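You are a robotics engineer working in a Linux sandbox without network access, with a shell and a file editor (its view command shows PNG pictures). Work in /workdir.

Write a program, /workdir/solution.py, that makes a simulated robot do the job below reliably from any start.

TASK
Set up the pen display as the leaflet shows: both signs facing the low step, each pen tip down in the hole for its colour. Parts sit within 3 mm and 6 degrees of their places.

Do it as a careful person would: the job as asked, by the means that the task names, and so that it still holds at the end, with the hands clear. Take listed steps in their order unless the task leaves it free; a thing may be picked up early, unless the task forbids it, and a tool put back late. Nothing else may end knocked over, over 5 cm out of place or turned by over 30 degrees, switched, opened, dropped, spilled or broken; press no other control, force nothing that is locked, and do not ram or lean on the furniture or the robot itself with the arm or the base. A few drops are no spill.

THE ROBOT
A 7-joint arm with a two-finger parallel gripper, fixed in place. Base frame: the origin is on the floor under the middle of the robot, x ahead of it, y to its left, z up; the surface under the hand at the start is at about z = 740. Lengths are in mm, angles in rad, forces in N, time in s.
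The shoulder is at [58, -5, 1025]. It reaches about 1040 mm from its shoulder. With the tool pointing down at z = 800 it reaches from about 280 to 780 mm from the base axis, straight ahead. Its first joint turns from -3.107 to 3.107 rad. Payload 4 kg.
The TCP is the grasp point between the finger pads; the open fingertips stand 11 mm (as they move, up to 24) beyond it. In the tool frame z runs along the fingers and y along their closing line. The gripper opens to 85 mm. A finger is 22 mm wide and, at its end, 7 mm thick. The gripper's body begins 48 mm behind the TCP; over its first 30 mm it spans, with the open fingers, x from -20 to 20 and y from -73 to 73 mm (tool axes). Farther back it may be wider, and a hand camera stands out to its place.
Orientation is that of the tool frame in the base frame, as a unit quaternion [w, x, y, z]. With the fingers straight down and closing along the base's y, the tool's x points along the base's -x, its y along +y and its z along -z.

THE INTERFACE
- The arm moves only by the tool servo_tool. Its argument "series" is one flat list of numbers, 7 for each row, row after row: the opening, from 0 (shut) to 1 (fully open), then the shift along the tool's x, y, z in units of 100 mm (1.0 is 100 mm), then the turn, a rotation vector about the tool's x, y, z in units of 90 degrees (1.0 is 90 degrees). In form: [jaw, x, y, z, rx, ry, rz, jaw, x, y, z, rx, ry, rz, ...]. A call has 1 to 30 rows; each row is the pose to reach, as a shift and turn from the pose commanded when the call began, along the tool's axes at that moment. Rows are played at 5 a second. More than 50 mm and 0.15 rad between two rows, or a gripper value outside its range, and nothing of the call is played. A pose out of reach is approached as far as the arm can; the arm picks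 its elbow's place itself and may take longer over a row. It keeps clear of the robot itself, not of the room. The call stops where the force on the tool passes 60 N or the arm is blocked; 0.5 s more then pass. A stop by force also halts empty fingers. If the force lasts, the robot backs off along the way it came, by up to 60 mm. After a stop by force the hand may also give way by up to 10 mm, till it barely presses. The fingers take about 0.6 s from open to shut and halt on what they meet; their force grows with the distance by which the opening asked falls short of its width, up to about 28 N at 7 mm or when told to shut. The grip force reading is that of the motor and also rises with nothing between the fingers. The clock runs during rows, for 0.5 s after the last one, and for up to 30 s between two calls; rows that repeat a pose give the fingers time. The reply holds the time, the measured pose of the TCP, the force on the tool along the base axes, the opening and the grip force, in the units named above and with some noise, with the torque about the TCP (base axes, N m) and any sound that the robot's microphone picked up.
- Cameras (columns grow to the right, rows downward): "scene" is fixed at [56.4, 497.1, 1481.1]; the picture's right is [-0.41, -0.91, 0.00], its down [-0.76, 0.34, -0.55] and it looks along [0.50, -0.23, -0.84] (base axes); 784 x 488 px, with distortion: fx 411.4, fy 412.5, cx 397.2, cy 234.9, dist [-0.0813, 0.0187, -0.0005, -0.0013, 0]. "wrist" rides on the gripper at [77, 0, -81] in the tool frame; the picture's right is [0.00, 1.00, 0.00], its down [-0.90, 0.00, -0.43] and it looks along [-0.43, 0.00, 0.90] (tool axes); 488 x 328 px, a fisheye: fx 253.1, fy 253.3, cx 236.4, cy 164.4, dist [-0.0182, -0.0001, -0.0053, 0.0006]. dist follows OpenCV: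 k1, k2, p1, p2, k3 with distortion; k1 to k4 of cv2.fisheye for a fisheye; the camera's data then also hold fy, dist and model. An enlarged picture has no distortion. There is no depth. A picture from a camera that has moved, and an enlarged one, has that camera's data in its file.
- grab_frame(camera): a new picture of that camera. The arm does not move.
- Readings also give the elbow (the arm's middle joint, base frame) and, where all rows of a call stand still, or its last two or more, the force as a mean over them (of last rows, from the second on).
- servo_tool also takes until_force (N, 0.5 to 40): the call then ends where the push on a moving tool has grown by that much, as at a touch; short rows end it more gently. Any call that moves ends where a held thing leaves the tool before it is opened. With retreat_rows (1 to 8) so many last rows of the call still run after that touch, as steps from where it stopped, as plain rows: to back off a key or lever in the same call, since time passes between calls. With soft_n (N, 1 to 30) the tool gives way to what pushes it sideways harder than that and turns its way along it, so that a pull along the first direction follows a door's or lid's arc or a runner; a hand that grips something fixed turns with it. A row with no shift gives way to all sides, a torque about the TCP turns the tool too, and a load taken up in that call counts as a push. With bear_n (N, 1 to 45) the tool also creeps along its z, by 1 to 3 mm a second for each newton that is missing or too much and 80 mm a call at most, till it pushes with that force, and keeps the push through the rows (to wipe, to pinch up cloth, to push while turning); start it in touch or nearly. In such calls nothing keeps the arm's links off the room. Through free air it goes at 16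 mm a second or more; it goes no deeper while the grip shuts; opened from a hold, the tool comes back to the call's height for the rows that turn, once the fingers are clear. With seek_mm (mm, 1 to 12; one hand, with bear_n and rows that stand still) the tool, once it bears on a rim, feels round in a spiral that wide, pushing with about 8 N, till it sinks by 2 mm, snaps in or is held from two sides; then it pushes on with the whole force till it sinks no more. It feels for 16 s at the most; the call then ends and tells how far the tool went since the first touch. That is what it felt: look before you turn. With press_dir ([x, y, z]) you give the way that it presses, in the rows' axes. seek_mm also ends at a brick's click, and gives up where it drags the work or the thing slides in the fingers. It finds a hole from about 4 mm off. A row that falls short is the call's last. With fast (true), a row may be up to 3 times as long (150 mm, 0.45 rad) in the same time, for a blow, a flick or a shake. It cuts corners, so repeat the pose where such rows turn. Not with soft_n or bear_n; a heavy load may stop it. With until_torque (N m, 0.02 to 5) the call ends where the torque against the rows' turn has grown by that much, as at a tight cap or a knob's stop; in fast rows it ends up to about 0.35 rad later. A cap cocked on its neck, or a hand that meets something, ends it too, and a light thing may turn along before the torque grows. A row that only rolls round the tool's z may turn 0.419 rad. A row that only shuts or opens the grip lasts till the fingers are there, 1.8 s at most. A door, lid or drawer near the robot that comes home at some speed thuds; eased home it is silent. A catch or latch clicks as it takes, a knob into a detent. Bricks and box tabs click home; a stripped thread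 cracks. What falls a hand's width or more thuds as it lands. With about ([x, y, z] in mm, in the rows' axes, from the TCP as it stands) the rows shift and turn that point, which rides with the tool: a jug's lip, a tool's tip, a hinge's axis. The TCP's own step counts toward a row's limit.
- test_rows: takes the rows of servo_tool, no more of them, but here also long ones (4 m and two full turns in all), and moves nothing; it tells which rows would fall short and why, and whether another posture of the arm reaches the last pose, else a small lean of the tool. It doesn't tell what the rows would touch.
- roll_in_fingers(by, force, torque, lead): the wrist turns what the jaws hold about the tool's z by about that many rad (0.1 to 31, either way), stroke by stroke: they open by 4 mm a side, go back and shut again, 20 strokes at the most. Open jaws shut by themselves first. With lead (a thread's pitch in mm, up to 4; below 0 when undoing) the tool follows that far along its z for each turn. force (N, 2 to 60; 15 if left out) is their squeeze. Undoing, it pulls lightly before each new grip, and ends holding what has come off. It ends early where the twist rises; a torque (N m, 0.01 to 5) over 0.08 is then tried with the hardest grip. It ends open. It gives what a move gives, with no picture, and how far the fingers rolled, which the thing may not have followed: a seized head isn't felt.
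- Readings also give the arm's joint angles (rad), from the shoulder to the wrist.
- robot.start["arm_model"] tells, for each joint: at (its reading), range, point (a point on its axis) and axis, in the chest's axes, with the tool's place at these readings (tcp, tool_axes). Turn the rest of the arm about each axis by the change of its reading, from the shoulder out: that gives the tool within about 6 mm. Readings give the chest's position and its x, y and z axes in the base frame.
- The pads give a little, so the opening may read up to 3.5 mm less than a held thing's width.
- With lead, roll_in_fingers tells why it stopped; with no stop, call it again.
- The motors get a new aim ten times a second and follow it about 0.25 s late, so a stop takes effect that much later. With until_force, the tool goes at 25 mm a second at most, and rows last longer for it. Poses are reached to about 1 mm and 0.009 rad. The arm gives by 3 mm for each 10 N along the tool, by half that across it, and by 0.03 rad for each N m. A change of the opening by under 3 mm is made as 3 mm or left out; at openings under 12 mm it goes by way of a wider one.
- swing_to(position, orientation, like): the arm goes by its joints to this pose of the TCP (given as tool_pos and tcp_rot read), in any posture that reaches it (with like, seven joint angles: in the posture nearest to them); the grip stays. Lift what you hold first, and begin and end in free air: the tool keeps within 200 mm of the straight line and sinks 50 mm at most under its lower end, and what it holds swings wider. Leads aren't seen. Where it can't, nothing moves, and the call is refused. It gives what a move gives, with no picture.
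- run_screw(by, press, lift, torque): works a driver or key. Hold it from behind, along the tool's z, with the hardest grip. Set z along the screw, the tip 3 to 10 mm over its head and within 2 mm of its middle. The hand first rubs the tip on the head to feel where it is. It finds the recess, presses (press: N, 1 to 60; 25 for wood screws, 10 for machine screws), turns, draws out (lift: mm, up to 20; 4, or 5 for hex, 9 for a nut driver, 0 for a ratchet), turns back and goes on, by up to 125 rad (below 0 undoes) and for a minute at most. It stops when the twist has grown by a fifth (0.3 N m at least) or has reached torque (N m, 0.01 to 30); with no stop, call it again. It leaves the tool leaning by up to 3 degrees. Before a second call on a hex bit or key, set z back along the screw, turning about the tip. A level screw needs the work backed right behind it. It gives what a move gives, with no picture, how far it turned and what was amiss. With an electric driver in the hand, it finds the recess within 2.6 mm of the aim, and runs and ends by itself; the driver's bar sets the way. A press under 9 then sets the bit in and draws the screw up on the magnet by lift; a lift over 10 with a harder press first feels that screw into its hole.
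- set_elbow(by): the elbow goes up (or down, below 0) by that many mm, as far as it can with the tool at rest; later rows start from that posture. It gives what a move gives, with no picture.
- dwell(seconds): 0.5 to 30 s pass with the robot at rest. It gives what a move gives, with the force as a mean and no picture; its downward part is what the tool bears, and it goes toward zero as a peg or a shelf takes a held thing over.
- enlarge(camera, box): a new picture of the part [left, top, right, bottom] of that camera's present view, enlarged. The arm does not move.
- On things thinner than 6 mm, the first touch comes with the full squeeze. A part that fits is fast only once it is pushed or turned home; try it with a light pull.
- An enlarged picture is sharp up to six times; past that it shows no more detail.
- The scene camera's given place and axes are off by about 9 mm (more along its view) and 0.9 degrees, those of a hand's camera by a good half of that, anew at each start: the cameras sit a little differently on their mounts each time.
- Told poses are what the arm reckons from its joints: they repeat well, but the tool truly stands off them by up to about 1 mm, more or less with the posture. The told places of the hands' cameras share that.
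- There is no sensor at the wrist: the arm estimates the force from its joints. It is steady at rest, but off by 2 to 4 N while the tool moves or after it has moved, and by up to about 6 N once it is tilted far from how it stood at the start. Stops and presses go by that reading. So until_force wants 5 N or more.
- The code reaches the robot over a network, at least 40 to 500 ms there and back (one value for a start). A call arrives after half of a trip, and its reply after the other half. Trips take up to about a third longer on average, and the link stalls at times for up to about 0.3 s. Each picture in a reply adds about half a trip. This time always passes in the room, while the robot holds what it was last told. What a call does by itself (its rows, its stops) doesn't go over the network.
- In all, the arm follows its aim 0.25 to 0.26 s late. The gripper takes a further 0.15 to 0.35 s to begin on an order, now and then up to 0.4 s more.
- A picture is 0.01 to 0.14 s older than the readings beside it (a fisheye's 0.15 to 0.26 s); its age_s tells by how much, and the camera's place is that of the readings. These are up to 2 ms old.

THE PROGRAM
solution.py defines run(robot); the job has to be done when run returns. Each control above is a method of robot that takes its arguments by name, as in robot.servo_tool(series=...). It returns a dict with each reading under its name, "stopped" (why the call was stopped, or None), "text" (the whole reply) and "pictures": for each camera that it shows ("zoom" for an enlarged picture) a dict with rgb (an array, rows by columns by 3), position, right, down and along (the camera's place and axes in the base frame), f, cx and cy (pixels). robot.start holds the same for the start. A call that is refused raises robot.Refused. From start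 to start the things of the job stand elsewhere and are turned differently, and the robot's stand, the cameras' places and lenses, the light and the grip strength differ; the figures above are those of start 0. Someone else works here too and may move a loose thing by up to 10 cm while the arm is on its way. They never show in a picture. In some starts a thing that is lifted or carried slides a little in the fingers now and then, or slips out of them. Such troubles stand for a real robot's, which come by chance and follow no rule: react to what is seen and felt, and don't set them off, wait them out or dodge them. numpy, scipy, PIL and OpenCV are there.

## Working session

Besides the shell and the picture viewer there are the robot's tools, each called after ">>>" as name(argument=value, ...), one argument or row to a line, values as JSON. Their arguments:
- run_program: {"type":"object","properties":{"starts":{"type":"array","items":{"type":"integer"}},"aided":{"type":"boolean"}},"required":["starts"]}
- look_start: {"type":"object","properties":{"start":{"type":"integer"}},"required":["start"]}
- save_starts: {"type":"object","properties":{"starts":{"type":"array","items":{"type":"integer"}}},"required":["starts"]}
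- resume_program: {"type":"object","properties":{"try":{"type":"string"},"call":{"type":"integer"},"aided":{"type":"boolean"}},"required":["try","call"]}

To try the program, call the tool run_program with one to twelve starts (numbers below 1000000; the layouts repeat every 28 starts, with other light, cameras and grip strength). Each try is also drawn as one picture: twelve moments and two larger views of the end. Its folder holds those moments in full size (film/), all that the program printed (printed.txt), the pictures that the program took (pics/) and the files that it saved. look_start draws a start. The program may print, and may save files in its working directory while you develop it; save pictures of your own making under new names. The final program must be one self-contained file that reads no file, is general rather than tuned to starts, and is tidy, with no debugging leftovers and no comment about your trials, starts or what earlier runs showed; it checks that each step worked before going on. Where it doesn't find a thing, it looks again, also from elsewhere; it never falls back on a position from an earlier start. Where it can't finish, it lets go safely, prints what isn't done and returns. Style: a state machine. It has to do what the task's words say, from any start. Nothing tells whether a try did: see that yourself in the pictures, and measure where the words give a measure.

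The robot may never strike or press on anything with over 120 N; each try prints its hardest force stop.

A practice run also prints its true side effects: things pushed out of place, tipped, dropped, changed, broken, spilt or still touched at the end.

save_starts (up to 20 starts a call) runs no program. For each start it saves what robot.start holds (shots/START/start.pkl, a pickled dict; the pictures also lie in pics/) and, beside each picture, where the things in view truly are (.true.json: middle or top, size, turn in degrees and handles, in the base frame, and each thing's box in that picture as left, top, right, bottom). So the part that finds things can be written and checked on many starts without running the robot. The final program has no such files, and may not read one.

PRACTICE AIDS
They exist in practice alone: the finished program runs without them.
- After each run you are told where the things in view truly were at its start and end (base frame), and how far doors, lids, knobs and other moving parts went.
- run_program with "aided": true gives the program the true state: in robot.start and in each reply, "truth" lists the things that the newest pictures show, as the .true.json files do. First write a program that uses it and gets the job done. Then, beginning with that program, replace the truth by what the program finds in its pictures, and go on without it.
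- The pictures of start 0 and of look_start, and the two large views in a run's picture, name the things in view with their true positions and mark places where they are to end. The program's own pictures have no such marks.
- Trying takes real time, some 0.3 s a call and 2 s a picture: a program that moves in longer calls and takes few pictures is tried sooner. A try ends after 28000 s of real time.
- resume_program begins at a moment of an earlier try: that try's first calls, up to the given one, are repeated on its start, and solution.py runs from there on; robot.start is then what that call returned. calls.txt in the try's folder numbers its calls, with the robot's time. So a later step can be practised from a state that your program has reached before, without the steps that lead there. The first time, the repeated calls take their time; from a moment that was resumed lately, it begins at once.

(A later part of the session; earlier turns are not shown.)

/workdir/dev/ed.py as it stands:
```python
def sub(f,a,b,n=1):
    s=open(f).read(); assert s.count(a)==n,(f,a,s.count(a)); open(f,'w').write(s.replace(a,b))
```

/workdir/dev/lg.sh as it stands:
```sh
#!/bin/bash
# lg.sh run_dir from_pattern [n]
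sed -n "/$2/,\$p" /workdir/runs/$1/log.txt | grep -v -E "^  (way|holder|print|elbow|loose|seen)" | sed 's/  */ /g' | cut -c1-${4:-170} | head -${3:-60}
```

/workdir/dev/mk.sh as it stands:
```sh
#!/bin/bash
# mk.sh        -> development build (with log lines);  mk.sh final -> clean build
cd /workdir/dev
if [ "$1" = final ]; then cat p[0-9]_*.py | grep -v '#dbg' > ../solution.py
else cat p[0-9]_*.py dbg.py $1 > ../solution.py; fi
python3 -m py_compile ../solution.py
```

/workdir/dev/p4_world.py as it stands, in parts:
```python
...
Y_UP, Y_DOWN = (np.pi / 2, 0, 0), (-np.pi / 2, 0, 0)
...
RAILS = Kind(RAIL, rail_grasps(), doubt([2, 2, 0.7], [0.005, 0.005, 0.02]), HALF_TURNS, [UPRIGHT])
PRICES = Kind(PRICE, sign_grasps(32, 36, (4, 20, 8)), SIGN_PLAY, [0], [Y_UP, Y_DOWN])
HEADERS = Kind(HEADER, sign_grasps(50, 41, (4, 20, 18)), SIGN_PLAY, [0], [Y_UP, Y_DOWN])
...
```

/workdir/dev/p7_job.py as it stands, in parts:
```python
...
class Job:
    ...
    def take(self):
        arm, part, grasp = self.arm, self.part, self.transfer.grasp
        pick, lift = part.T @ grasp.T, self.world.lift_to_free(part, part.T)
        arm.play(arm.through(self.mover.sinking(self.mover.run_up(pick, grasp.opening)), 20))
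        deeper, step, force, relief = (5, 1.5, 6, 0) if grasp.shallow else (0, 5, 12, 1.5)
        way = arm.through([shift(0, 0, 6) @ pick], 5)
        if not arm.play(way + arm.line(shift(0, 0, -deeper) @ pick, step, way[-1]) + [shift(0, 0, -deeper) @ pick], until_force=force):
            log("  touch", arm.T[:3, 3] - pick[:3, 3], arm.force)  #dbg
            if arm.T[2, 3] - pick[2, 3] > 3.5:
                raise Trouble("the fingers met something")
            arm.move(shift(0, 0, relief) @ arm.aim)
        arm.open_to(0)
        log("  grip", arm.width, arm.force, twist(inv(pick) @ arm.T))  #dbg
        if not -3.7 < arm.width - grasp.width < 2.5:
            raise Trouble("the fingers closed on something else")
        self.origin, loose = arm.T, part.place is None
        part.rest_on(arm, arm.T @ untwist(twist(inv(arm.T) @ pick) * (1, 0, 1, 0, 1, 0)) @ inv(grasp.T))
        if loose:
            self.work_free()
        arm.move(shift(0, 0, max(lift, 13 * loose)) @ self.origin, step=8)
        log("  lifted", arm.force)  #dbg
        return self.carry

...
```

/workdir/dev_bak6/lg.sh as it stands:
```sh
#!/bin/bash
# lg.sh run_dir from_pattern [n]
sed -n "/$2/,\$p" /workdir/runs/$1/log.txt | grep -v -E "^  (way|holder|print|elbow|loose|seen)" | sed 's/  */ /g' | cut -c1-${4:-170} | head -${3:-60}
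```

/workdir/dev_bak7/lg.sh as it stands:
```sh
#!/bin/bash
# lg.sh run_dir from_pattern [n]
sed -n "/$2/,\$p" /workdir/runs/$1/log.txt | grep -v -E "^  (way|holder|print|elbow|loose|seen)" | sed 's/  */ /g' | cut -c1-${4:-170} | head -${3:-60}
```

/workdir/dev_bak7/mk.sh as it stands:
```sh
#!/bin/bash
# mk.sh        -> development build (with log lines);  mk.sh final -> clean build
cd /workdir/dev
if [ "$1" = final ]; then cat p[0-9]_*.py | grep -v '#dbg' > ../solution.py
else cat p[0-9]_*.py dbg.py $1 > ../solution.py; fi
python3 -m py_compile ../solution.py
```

>>> run_program(
  starts=[117,118,119,120],
  aided=true,
)

```text
start 117: the program ran to its end; ended at 584 s after 247 calls; force stops 0; side effects: none; picture: runs/038_start117/film.png
truly, at the start (base frame, mm): resin base middle [359.0, 425.0, 752.0], turned 88.0 degrees; stepped side middle [85.0, 668.0, 846.0], turned -41.0 degrees; stepped side middle [141.0, 619.0, 846.0], turned -41.0 degrees; riser block middle [197.0, 576.0, 777.0], turned 49.0 degrees; pen rail middle [34.0, 494.0, 770.0], turned -41.0 degrees; pen rail middle [72.0, 538.0, 770.0], turned -41.0 degrees; header sign middle [601.0, 276.0, 775.0], turned -45.0 degrees; price sign middle [555.0, 230.0, 766.0], turned -45.0 degrees; green click pen middle [497.0, 89.0, 830.0], turned -45.0 degrees; blue click pen middle [497.0, 174.0, 830.0], turned -45.0 degrees; purple click pen middle [414.0, 172.0, 830.0], turned -45.0 degrees; red click pen middle [541.0, 129.0, 830.0], turned -45.0 degrees; gold click pen middle [455.0, 216.0, 830.0], turned -45.0 degrees; pink click pen middle [455.0, 131.0, 830.0], turned -45.0 degrees; stand parts board middle [105.0, 576.0, 753.0], turned -41.0 degrees
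truly, at the end (base frame, mm): resin base middle [359.0, 425.0, 752.0], turned 88.0 degrees; stepped side middle [360.0, 500.0, 852.0], turned 88.0 degrees; stepped side middle [356.0, 350.0, 852.0], turned 88.0 degrees; riser block middle [335.0, 426.0, 777.0], turned 88.0 degrees; pen rail middle [381.0, 425.0, 816.0], turned -92.0 degrees; pen rail middle [335.0, 426.0, 848.0], turned -91.0 degrees; header sign middle [302.0, 426.0, 953.0], turned 88.0 degrees; price sign middle [413.0, 423.0, 784.0], turned 88.0 degrees; green click pen middle [497.0, 89.0, 830.0], turned -45.0 degrees; blue click pen middle [497.0, 173.0, 830.0], turned -45.0 degrees; purple click pen middle [414.0, 171.0, 830.0], turned -45.0 degrees; red click pen middle [541.0, 129.0, 830.0], turned -45.0 degrees; gold click pen middle [455.0, 216.0, 830.0], turned -45.0 degrees; pink click pen middle [455.0, 131.0, 830.0], turned -45.0 degrees; pen display leaflet middle [576.0, 591.0, 873.0], turned -42.0 degrees; stand parts board middle [105.0, 576.0, 753.0], turned -41.0 degrees
slip price sign: injected slip
slip header sign: injected slip
Not done: green pen, blue pen, purple pen, red pen, gold pen, pink pen
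VERDICT ok t 583

start 118: the program ran to its end; ended at 868 s after 360 calls; force stops 0; side effects: none; picture: runs/038_start118/film.png
truly, at the start (base frame, mm): resin base middle [451.0, 375.0, 752.0], turned 139.0 degrees; stepped side middle [185.0, 641.0, 846.0], turned -37.0 degrees; stepped side middle [245.0, 596.0, 846.0], turned -37.0 degrees; riser block middle [310.0, 531.0, 777.0], turned 7.0 degrees; pen rail middle [145.0, 465.0, 770.0], turned -37.0 degrees; pen rail middle [180.0, 511.0, 770.0], turned -37.0 degrees; header sign middle [707.0, 240.0, 775.0], turned -45.0 degrees; price sign middle [661.0, 194.0, 766.0], turned -45.0 degrees; green click pen middle [603.0, 54.0, 830.0], turned -45.0 degrees; blue click pen middle [603.0, 138.0, 830.0], turned -45.0 degrees; purple click pen middle [520.0, 136.0, 830.0], turned -45.0 degrees; red click pen middle [647.0, 94.0, 830.0], turned -45.0 degrees; gold click pen middle [561.0, 181.0, 830.0], turned -45.0 degrees; pink click pen middle [561.0, 96.0, 830.0], turned -45.0 degrees; stand parts board middle [211.0, 551.0, 753.0], turned -37.0 degrees
truly, at the end (base frame, mm): resin base middle [451.0, 375.0, 752.0], turned 139.0 degrees; stepped side middle [394.0, 423.0, 852.0], turned 139.0 degrees; stepped side middle [507.0, 325.0, 852.0], turned 139.0 degrees; riser block middle [436.0, 357.0, 777.0], turned -41.0 degrees; pen rail middle [465.0, 391.0, 816.0], turned 139.0 degrees; pen rail middle [435.0, 356.0, 848.0], turned 139.0 degrees; header sign middle [413.0, 332.0, 953.0], turned 139.0 degrees; price sign middle [486.0, 415.0, 784.0], turned 139.0 degrees; green click pen middle [603.0, 53.0, 830.0], turned -45.0 degrees; blue click pen middle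 [603.0, 138.0, 830.0], turned -45.0 degrees; purple click pen middle [520.0, 140.0, 830.0], turned -45.0 degrees; red click pen middle [647.0, 94.0, 830.0], turned -45.0 degrees; gold click pen middle [561.0, 181.0, 830.0], turned -45.0 degrees; pink click pen middle [560.0, 96.0, 830.0], turned -45.0 degrees
slip price sign: injected slip
slip header sign: injected slip
Not done: green pen, blue pen, purple pen, red pen, gold pen, pink pen
VERDICT ok t 868

start 119: the program ran to its end; ended at 1280 s after 416 calls; force stops 0; side effects: none; picture: runs/038_start119/film.png
truly, at the start (base frame, mm): resin base middle [362.0, 298.0, 752.0], turned 161.0 degrees; stepped side middle [188.0, 619.0, 846.0], turned -45.0 degrees; stepped side middle [241.0, 566.0, 846.0], turned -45.0 degrees; riser block middle [293.0, 520.0, 777.0], turned 45.0 degrees; pen rail middle [125.0, 450.0, 770.0], turned -45.0 degrees; pen rail middle [165.0, 491.0, 770.0], turned -45.0 degrees; header sign middle [684.0, 209.0, 775.0], turned -49.0 degrees; price sign middle [635.0, 166.0, 766.0], turned -49.0 degrees; green click pen middle [568.0, 29.0, 830.0], turned -49.0 degrees; blue click pen middle [574.0, 114.0, 830.0], turned -49.0 degrees; purple click pen middle [490.0, 117.0, 830.0], turned -49.0 degrees; red click pen middle [615.0, 66.0, 830.0], turned -49.0 degrees; gold click pen middle [534.0, 159.0, 830.0], turned -49.0 degrees; pink click pen middle [529.0, 74.0, 830.0], turned -49.0 degrees; stand parts board middle [202.0, 527.0, 753.0], turned -45.0 degrees
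truly, at the end (base frame, mm): resin base middle [362.0, 298.0, 752.0], turned 161.0 degrees; stepped side middle [291.0, 321.0, 852.0], turned 161.0 degrees; stepped side middle [433.0, 273.0, 852.0], turned 161.0 degrees; riser block middle [355.0, 275.0, 777.0], turned -19.0 degrees; pen rail middle [369.0, 318.0, 816.0], turned 161.0 degrees; pen rail middle [354.0, 275.0, 848.0], turned 161.0 degrees; header sign middle [344.0, 244.0, 953.0], turned 161.0 degrees; price sign middle [380.0, 348.0, 784.0], turned 161.0 degrees; green click pen middle [570.0, 30.0, 830.0], turned -49.0 degrees; blue click pen middle [575.0, 115.0, 830.0], turned -49.0 degrees; purple click pen middle [492.0, 119.0, 830.0], turned -49.0 degrees; red click pen middle [616.0, 68.0, 830.0], turned -49.0 degrees; gold click pen middle [536.0, 160.0, 830.0], turned -49.0 degrees; pink click pen middle [530.0, 76.0, 830.0], turned -49.0 degrees; pen display leaflet middle [563.0, 617.0, 873.0], turned -57.0 degrees; stand parts board middle [201.0, 527.0, 753.0], turned -45.0 degrees
slip price sign: injected slip
take price sign: the fingers are empty
slip header sign: injected slip
Not done: green pen, blue pen, purple pen, red pen, gold pen, pink pen
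VERDICT ok t 1279

start 120: the program ran to its end; ended at 614 s after 253 calls; force stops 0; side effects: none; picture: runs/038_start120/film.png
truly, at the start (base frame, mm): resin base middle [475.0, 106.0, 752.0], turned -96.0 degrees; stepped side middle [538.0, 444.0, 846.0], turned -93.0 degrees; stepped side middle [534.0, 369.0, 846.0], turned -93.0 degrees; riser block middle [535.0, 299.0, 777.0], turned -3.0 degrees; pen rail middle [370.0, 376.0, 770.0], turned -93.0 degrees; pen rail middle [427.0, 374.0, 770.0], turned -93.0 degrees; header sign middle [570.0, -180.0, 775.0], turned -90.0 degrees; price sign middle [505.0, -180.0, 766.0], turned -90.0 degrees; green click pen middle [365.0, -239.0, 830.0], turned -90.0 degrees; blue click pen middle [425.0, -179.0, 830.0], turned -90.0 degrees; purple click pen middle [364.0, -121.0, 830.0], turned -90.0 degrees; red click pen middle [424.0, -241.0, 830.0], turned -90.0 degrees; gold click pen middle [425.0, -119.0, 830.0], turned -90.0 degrees; pink click pen middle [365.0, -179.0, 830.0], turned -90.0 degrees; pen and sign board middle [465.0, -180.0, 769.0], turned -90.0 degrees; pen display leaflet middle [791.0, 56.0, 873.0], turned -74.0 degrees
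truly, at the end (base frame, mm): resin base middle [475.0, 106.0, 752.0], turned -96.0 degrees; stepped side middle [468.0, 32.0, 852.0], turned -96.0 degrees; stepped side middle [485.0, 181.0, 852.0], turned -96.0 degrees; riser block middle [499.0, 104.0, 777.0], turned 84.0 degrees; pen rail middle [454.0, 108.0, 816.0], turned -96.0 degrees; pen rail middle [499.0, 103.0, 848.0], turned -97.0 degrees; header sign middle [532.0, 99.0, 953.0], turned -96.0 degrees; price sign middle [422.0, 112.0, 784.0], turned -96.0 degrees; green click pen middle [364.0, -239.0, 830.0], turned -90.0 degrees; blue click pen middle [424.0, -179.0, 830.0], turned -90.0 degrees; purple click pen middle [364.0, -121.0, 830.0], turned -90.0 degrees; red click pen middle [424.0, -241.0, 830.0], turned -90.0 degrees; gold click pen middle [424.0, -119.0, 830.0], turned -90.0 degrees; pink click pen middle [364.0, -179.0, 830.0], turned -90.0 degrees; pen display leaflet middle [791.0, 56.0, 873.0], turned -74.0 degrees
slip price sign: injected slip
slip header sign: injected slip
Not done: green pen, blue pen, purple pen, red pen, gold pen, pink pen
VERDICT ok t 614
```

```bash
cd /workdir/dev; ./lg.sh 038_start119 "search price" 90 170 | grep -v -E "rock|lifted|^ part"
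```

```text
[358] search price sign J [ 1.4 0.6 0. 1. -0. 1.6 1.8]
 guesses [([645.3, 175.2, 764.4, -1.5, 0.7, -0.7], 0.99, 276), ([645.3, 175.2, 764.4, 0.9, 1.7, 1.7], 0.99, 276), ([645.3, 175.2, 764.4, -1.5, 0.7, -0.7], 0.99, 276), ([6
 examine [645.214 174.368 759.996 -1.454 0.704 -0.704] 0.69 406 True 0.0
 examine [645.205 174.378 759.996 -1.454 0.704 -0.704] 0.69 404 True 0.0
 examine [670.391 194.151 759.996 -0.815 -1.683 1.683] 0.54 318 True 0.0
 guesses [([643.9, 175.1, 765.1, 0.8, 1.7, 1.7], 1.0, 151), ([643.9, 175.1, 765.3, -1.5, 0.7, -0.7], 1.0, 151), ([632.9, 165.0, 759.1, -0.2, 0.1, -0.9], 0.99, 142), ([643
 examine [633.787 165.084 755.829 0.162 0.288 2.265] 0.55 238 True -4.7
 examine [633.529 166.084 757.322 0.128 0.29 2.27 ] 0.58 321 True -1.5
 examine [639.701 171.125 787.897 2.643 -1.208 -0.162] 0.43 193 True -2.0
 guesses [([644.1, 172.8, 761.8, 0.8, 1.7, 1.7], 0.96, 298), ([644.1, 172.8, 761.6, 0.8, 1.7, 1.7], 0.96, 298), ([644.1, 172.8, 761.8, -1.4, 0.7, -0.7], 0.96, 298), ([644
 guesses [([639.5, 168.4, 757.4, 0.4, -0.2, -0.9], 0.99, 68), ([540.5, -244.9, 743.5, -1.6, 0.6, -0.6], 0.76, 170), ([550.4, -244.9, 764.3, -1.5, 0.6, -0.6], 0.76, 163), 
 examine [631.906 168.911 759.538 0.218 0.239 2.258] 0.6 303 True -6.3
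 examine [635.955 165.706 758.136 0.241 -0.114 -0.852] 0.56 313 True -0.7
 examine [639.187 172.41 790.503 2.667 -1.236 -0.259] 0.58 310 False -6.0
 examine [ 544.498 -242.83 731.177 0.721 1.772 1.723] 0.49 287 False -13.6
 examine [ 542.025 -245.99 746.051 0.792 1.849 1.715] 0.4 237 True -1.6
 examine [ 567.395 -220.524 730.364 1.447 -0.63 -0.612] 0.44 259 False -13.8
 examine [ 552.707 -253.478 762.046 0.756 1.726 1.826] 0.45 263 True 15.4
 examine [ 550.759 -251.645 763.444 0.764 1.782 1.767] 0.45 263 True 18.0
 examine [ 575.371 -231.05 763.217 1.537 -0.595 -0.633] 0.47 275 True 16.1
 guesses [([645.2, 175.1, 764.0, -1.5, 0.8, -0.7], 1.0, 273), ([645.2, 175.1, 764.0, 0.9, 1.7, 1.6], 1.0, 272), ([645.2, 175.1, 764.0, -1.5, 0.8, -0.7], 1.0, 272), ([634.
[570] choose price sign J [ 0.4 0.8 0.3 0.5 -0.3 1.8 1.3]
[570] approach price sign J [ 0.4 0.8 0.3 0.5 -0.3 1.8 1.3]
 plan parts board [12.23 49.77 2. -1.482 -0.614 0.614] grasp [ 55. -21.158 16. -1.571 -0. -0. ] 43.1
[607] take price sign J [ 0.5 1. 0.7 0.9 -0.6 1.4 -0.8]
 touch [0.358 1.159 2.744] [ 1.6 -1.1 0.6]
TROUBLE the fingers are empty 616.1 0.0 None
[616] recover price sign J [ 0.5 1.1 0.7 1. -0.7 1.2 -0.8]
[624] survey price sign J [ 0.4 1. 0.7 0.6 -0.6 1.7 -0.9]
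[638] locate price sign J [ 1.5 0.7 0.6 0.9 -0.3 1.7 -0.9]
 examine [649.392 178.145 759.888 -1.445 0.728 -0.728] 0.69 375 True 0.0
 examine [649.394 178.144 759.888 -1.445 0.728 -0.728] 0.69 377 True 0.0
 examine [675.068 197.246 759.888 -0.837 -1.661 1.661] 0.55 302 True 0.0
[652] search price sign J [ 0.5 0.9 0.5 0.8 -0.4 1.6 0.5]
 guesses [([648.6, 178.1, 761.4, 0.8, 1.7, 1.6], 0.96, 255), ([648.6, 178.0, 761.1, -1.5, 0.7, -0.7], 0.94, 263), ([648.9, 178.0, 757.4, -1.3, 0.6, -0.8], 0.94, 264), ([6
 examine [649.388 177.988 759.888 -1.446 0.727 -0.727] 0.69 375 True 0.0
 examine [649.391 177.986 759.888 -1.446 0.727 -0.727] 0.69 374 True 0.0
 examine [675.063 197.093 759.888 -0.836 -1.662 1.662] 0.55 300 True 0.0
 guesses [([647.4, 177.6, 762.7, 0.8, 1.7, 1.6], 0.97, 133), ([647.5, 177.5, 762.5, -1.5, 0.7, -0.8], 0.96, 127), ([647.1, 177.3, 759.5, -1.5, 0.7, -0.7], 0.98, 102), ([6
 guesses [([649.5, 176.2, 760.2, -1.4, 0.7, -0.7], 0.96, 300), ([649.5, 176.2, 760.2, -1.4, 0.7, -0.7], 0.96, 300), ([648.8, 176.2, 761.8, 0.8, 1.6, 1.7], 0.96, 299), ([6
 guesses [([557.9, -237.6, 764.5, -1.5, 0.6, -0.6], 0.8, 172), ([547.5, -237.8, 743.4, -1.6, 0.6, -0.6], 0.79, 176), ([547.8, -237.8, 743.9, 0.8, 1.9, 1.7], 0.78, 174), (
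 examine [ 543.205 -231.957 758.43 0.77 1.759 1.793] 0.41 243 True 12.1
 examine [ 556.185 -246.12 762.428 0.77 1.793 1.762] 0.43 251 True 16.5
 examine [ 578.234 -223.59 761.697 1.458 -0.596 -0.639] 0.43 253 True 18.2
 examine [ 546.934 -235.219 731.325 0.781 1.899 1.618] 0.51 296 False -17.3
 examine [ 547.041 -240.74 742.615 0.865 1.885 1.767] 0.43 249 False -13.3
 examine [ 569.683 -213.201 726.378 1.33 -0.581 -0.642] 0.49 283 False -17.7
 guesses [([648.7, 178.0, 761.1, -1.5, 0.7, -0.7], 0.93, 262), ([648.7, 178.0, 761.2, 0.8, 1.7, 1.6], 0.93, 262), ([648.8, 178.2, 762.4, -1.4, 0.7, -0.7], 0.92, 255), ([6
[836] choose price sign J [ 0.4 0.8 0.3 0.5 -0.3 1.8 1.3]
[836] approach header sign J [ 0.4 0.8 0.3 0.5 -0.3 1.8 1.3]
 plan base [ 0. 57. 164. 0. 0. 0.] grasp [-4. 0. 41. 0. 3.142 0. ] 3.3
[872] take header sign J [ 0.4 1. 0.2 0.9 -0.2 1.3 2.1]
 grip 4.0 [ 2.5 -0.2 0.6] [ 0.143 -0.152 -0.417 0.001 0.001 -0.007]
[880] carry header sign J [ 0.4 1.1 0.3 0.9 -0.2 1.2 2.1]
TROUBLE injected slip 884.1 8.0 None
[884] recover header sign J [ 0.4 1. 0.2 0.7 -0.2 1.5 2. ]
[888] survey header sign J [ 0.4 1. 0.2 0.5 -0.2 1.7 2. ]
[903] choose header sign J [ 1.4 0.6 -0. 1. 0. 1.6 1.7]
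[903] search header sign J [ 1.4 0.6 -0. 1. 0. 1.6 1.7]
 guesses [([685.5, 209.9, 765.3, -0.7, -1.6, 1.8], 0.99, 255), ([685.5, 209.9, 765.3, 1.4, -0.6, -0.7], 0.99, 255), ([633.2, 165.2, 750.0, -0.2, 0.1, -0.9], 0.99, 166), (
 examine [685.707 209.553 763.728 1.45 -0.667 -0.674] 0.87 469 True -0.1
 examine [685.71 209.547 763.714 1.449 -0.666 -0.675] 0.87 469 True -0.1
 examine [647.81 176.952 764.482 0.79 1.726 1.698] 0.72 372 True -0.2
[949] choose header sign J [ 0.6 1. 1. 0.8 -0.8 1.7 -2.4]
[949] approach header sign J [ 0.6 1. 1. 0.8 -0.8 1.7 -2.4]
 plan parts board [ 0. 79.5 81. 1.209 1.209 -1.209] grasp [-11.147 19.362 25. 1.449 0.718 0.718] 20.7
[965] take header sign J [ 1.2 1.2 1.2 1.3 -0.2 0.9 -1.3]
 grip 50.0 [ 1. -0.7 3. ] [-3.468 -0.019 0.894 0.003 0.001 -0.002]
[977] carry header sign J [ 1.2 1.4 1.2 1.3 -0.3 0.8 -1.4]
[993] insert header sign J [ 1.3 0.9 0.7 1.5 -1.2 1.3 -0.9]
 down [ 0.444 -0.451 -1.065 -0.002 0.001 -0.001] [1.835 0.303 3.5 ]
[997] release header sign J [ 1.3 0.9 0.7 1.6 -1.3 1.3 -0.9]
[1002] locate header sign J [ 1.3 0.8 0.7 1.5 -1.2 1.3 -1. ]
 examine [257.444 583.652 838.468 1.76 0.726 -1.761] 0.86 345 True -8.8
 examine [257.448 583.65 838.475 1.76 0.726 -1.761] 0.86 346 True -8.8
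 examine [262.35 569.859 840.389 1.871 0.964 -1.833] 0.27 105 True -9.0
 examine [245.546 591.197 838.551 1.824 0.544 -1.63 ] 0.3 93 True -8.9
 examine [222.057 548.324 838.467 -1.76 -0.732 -1.758] 0.73 290 True -8.8
```

```bash
cd /workdir/dev && python3 - <<'E'
from ed import sub
sub('p4_world.py','SIGN_PLAY, [0], [Y_UP, Y_DOWN])','SIGN_PLAY, [0], [Y_UP, Y_DOWN], 0.66)',2)
sub('p7_job.py','''        deeper, step, force, relief = (5, 1.5, 6, 0) if grasp.shallow else (0, 5, 12, 1.5)''','''        deeper, step, force, leeway, relief = (5, 1.5, 6, 2, 0) if grasp.shallow else (0, 5, 12, 3.5, 1.5)''')
sub('p7_job.py','pick[2, 3] > 3.5:','pick[2, 3] > leeway:')
E
./mk.sh; grep -h -B3 "  touch" /workdir/runs/03[0-8]*/log.txt | grep -E "touch" | awk '{gsub(/[\[\]]/," "); print $4}' | sort -n | tr '\n' ' '
```

```text
-2.065 -1.419 -1.242 -1.206 -0.895 -0.867 -0.802 -0.712 -0.695 -0.578 -0.45 -0.418 -0.364 -0.363 -0.319 -0.266 -0.206 -0.157 0.056 2.744 4.332 
```

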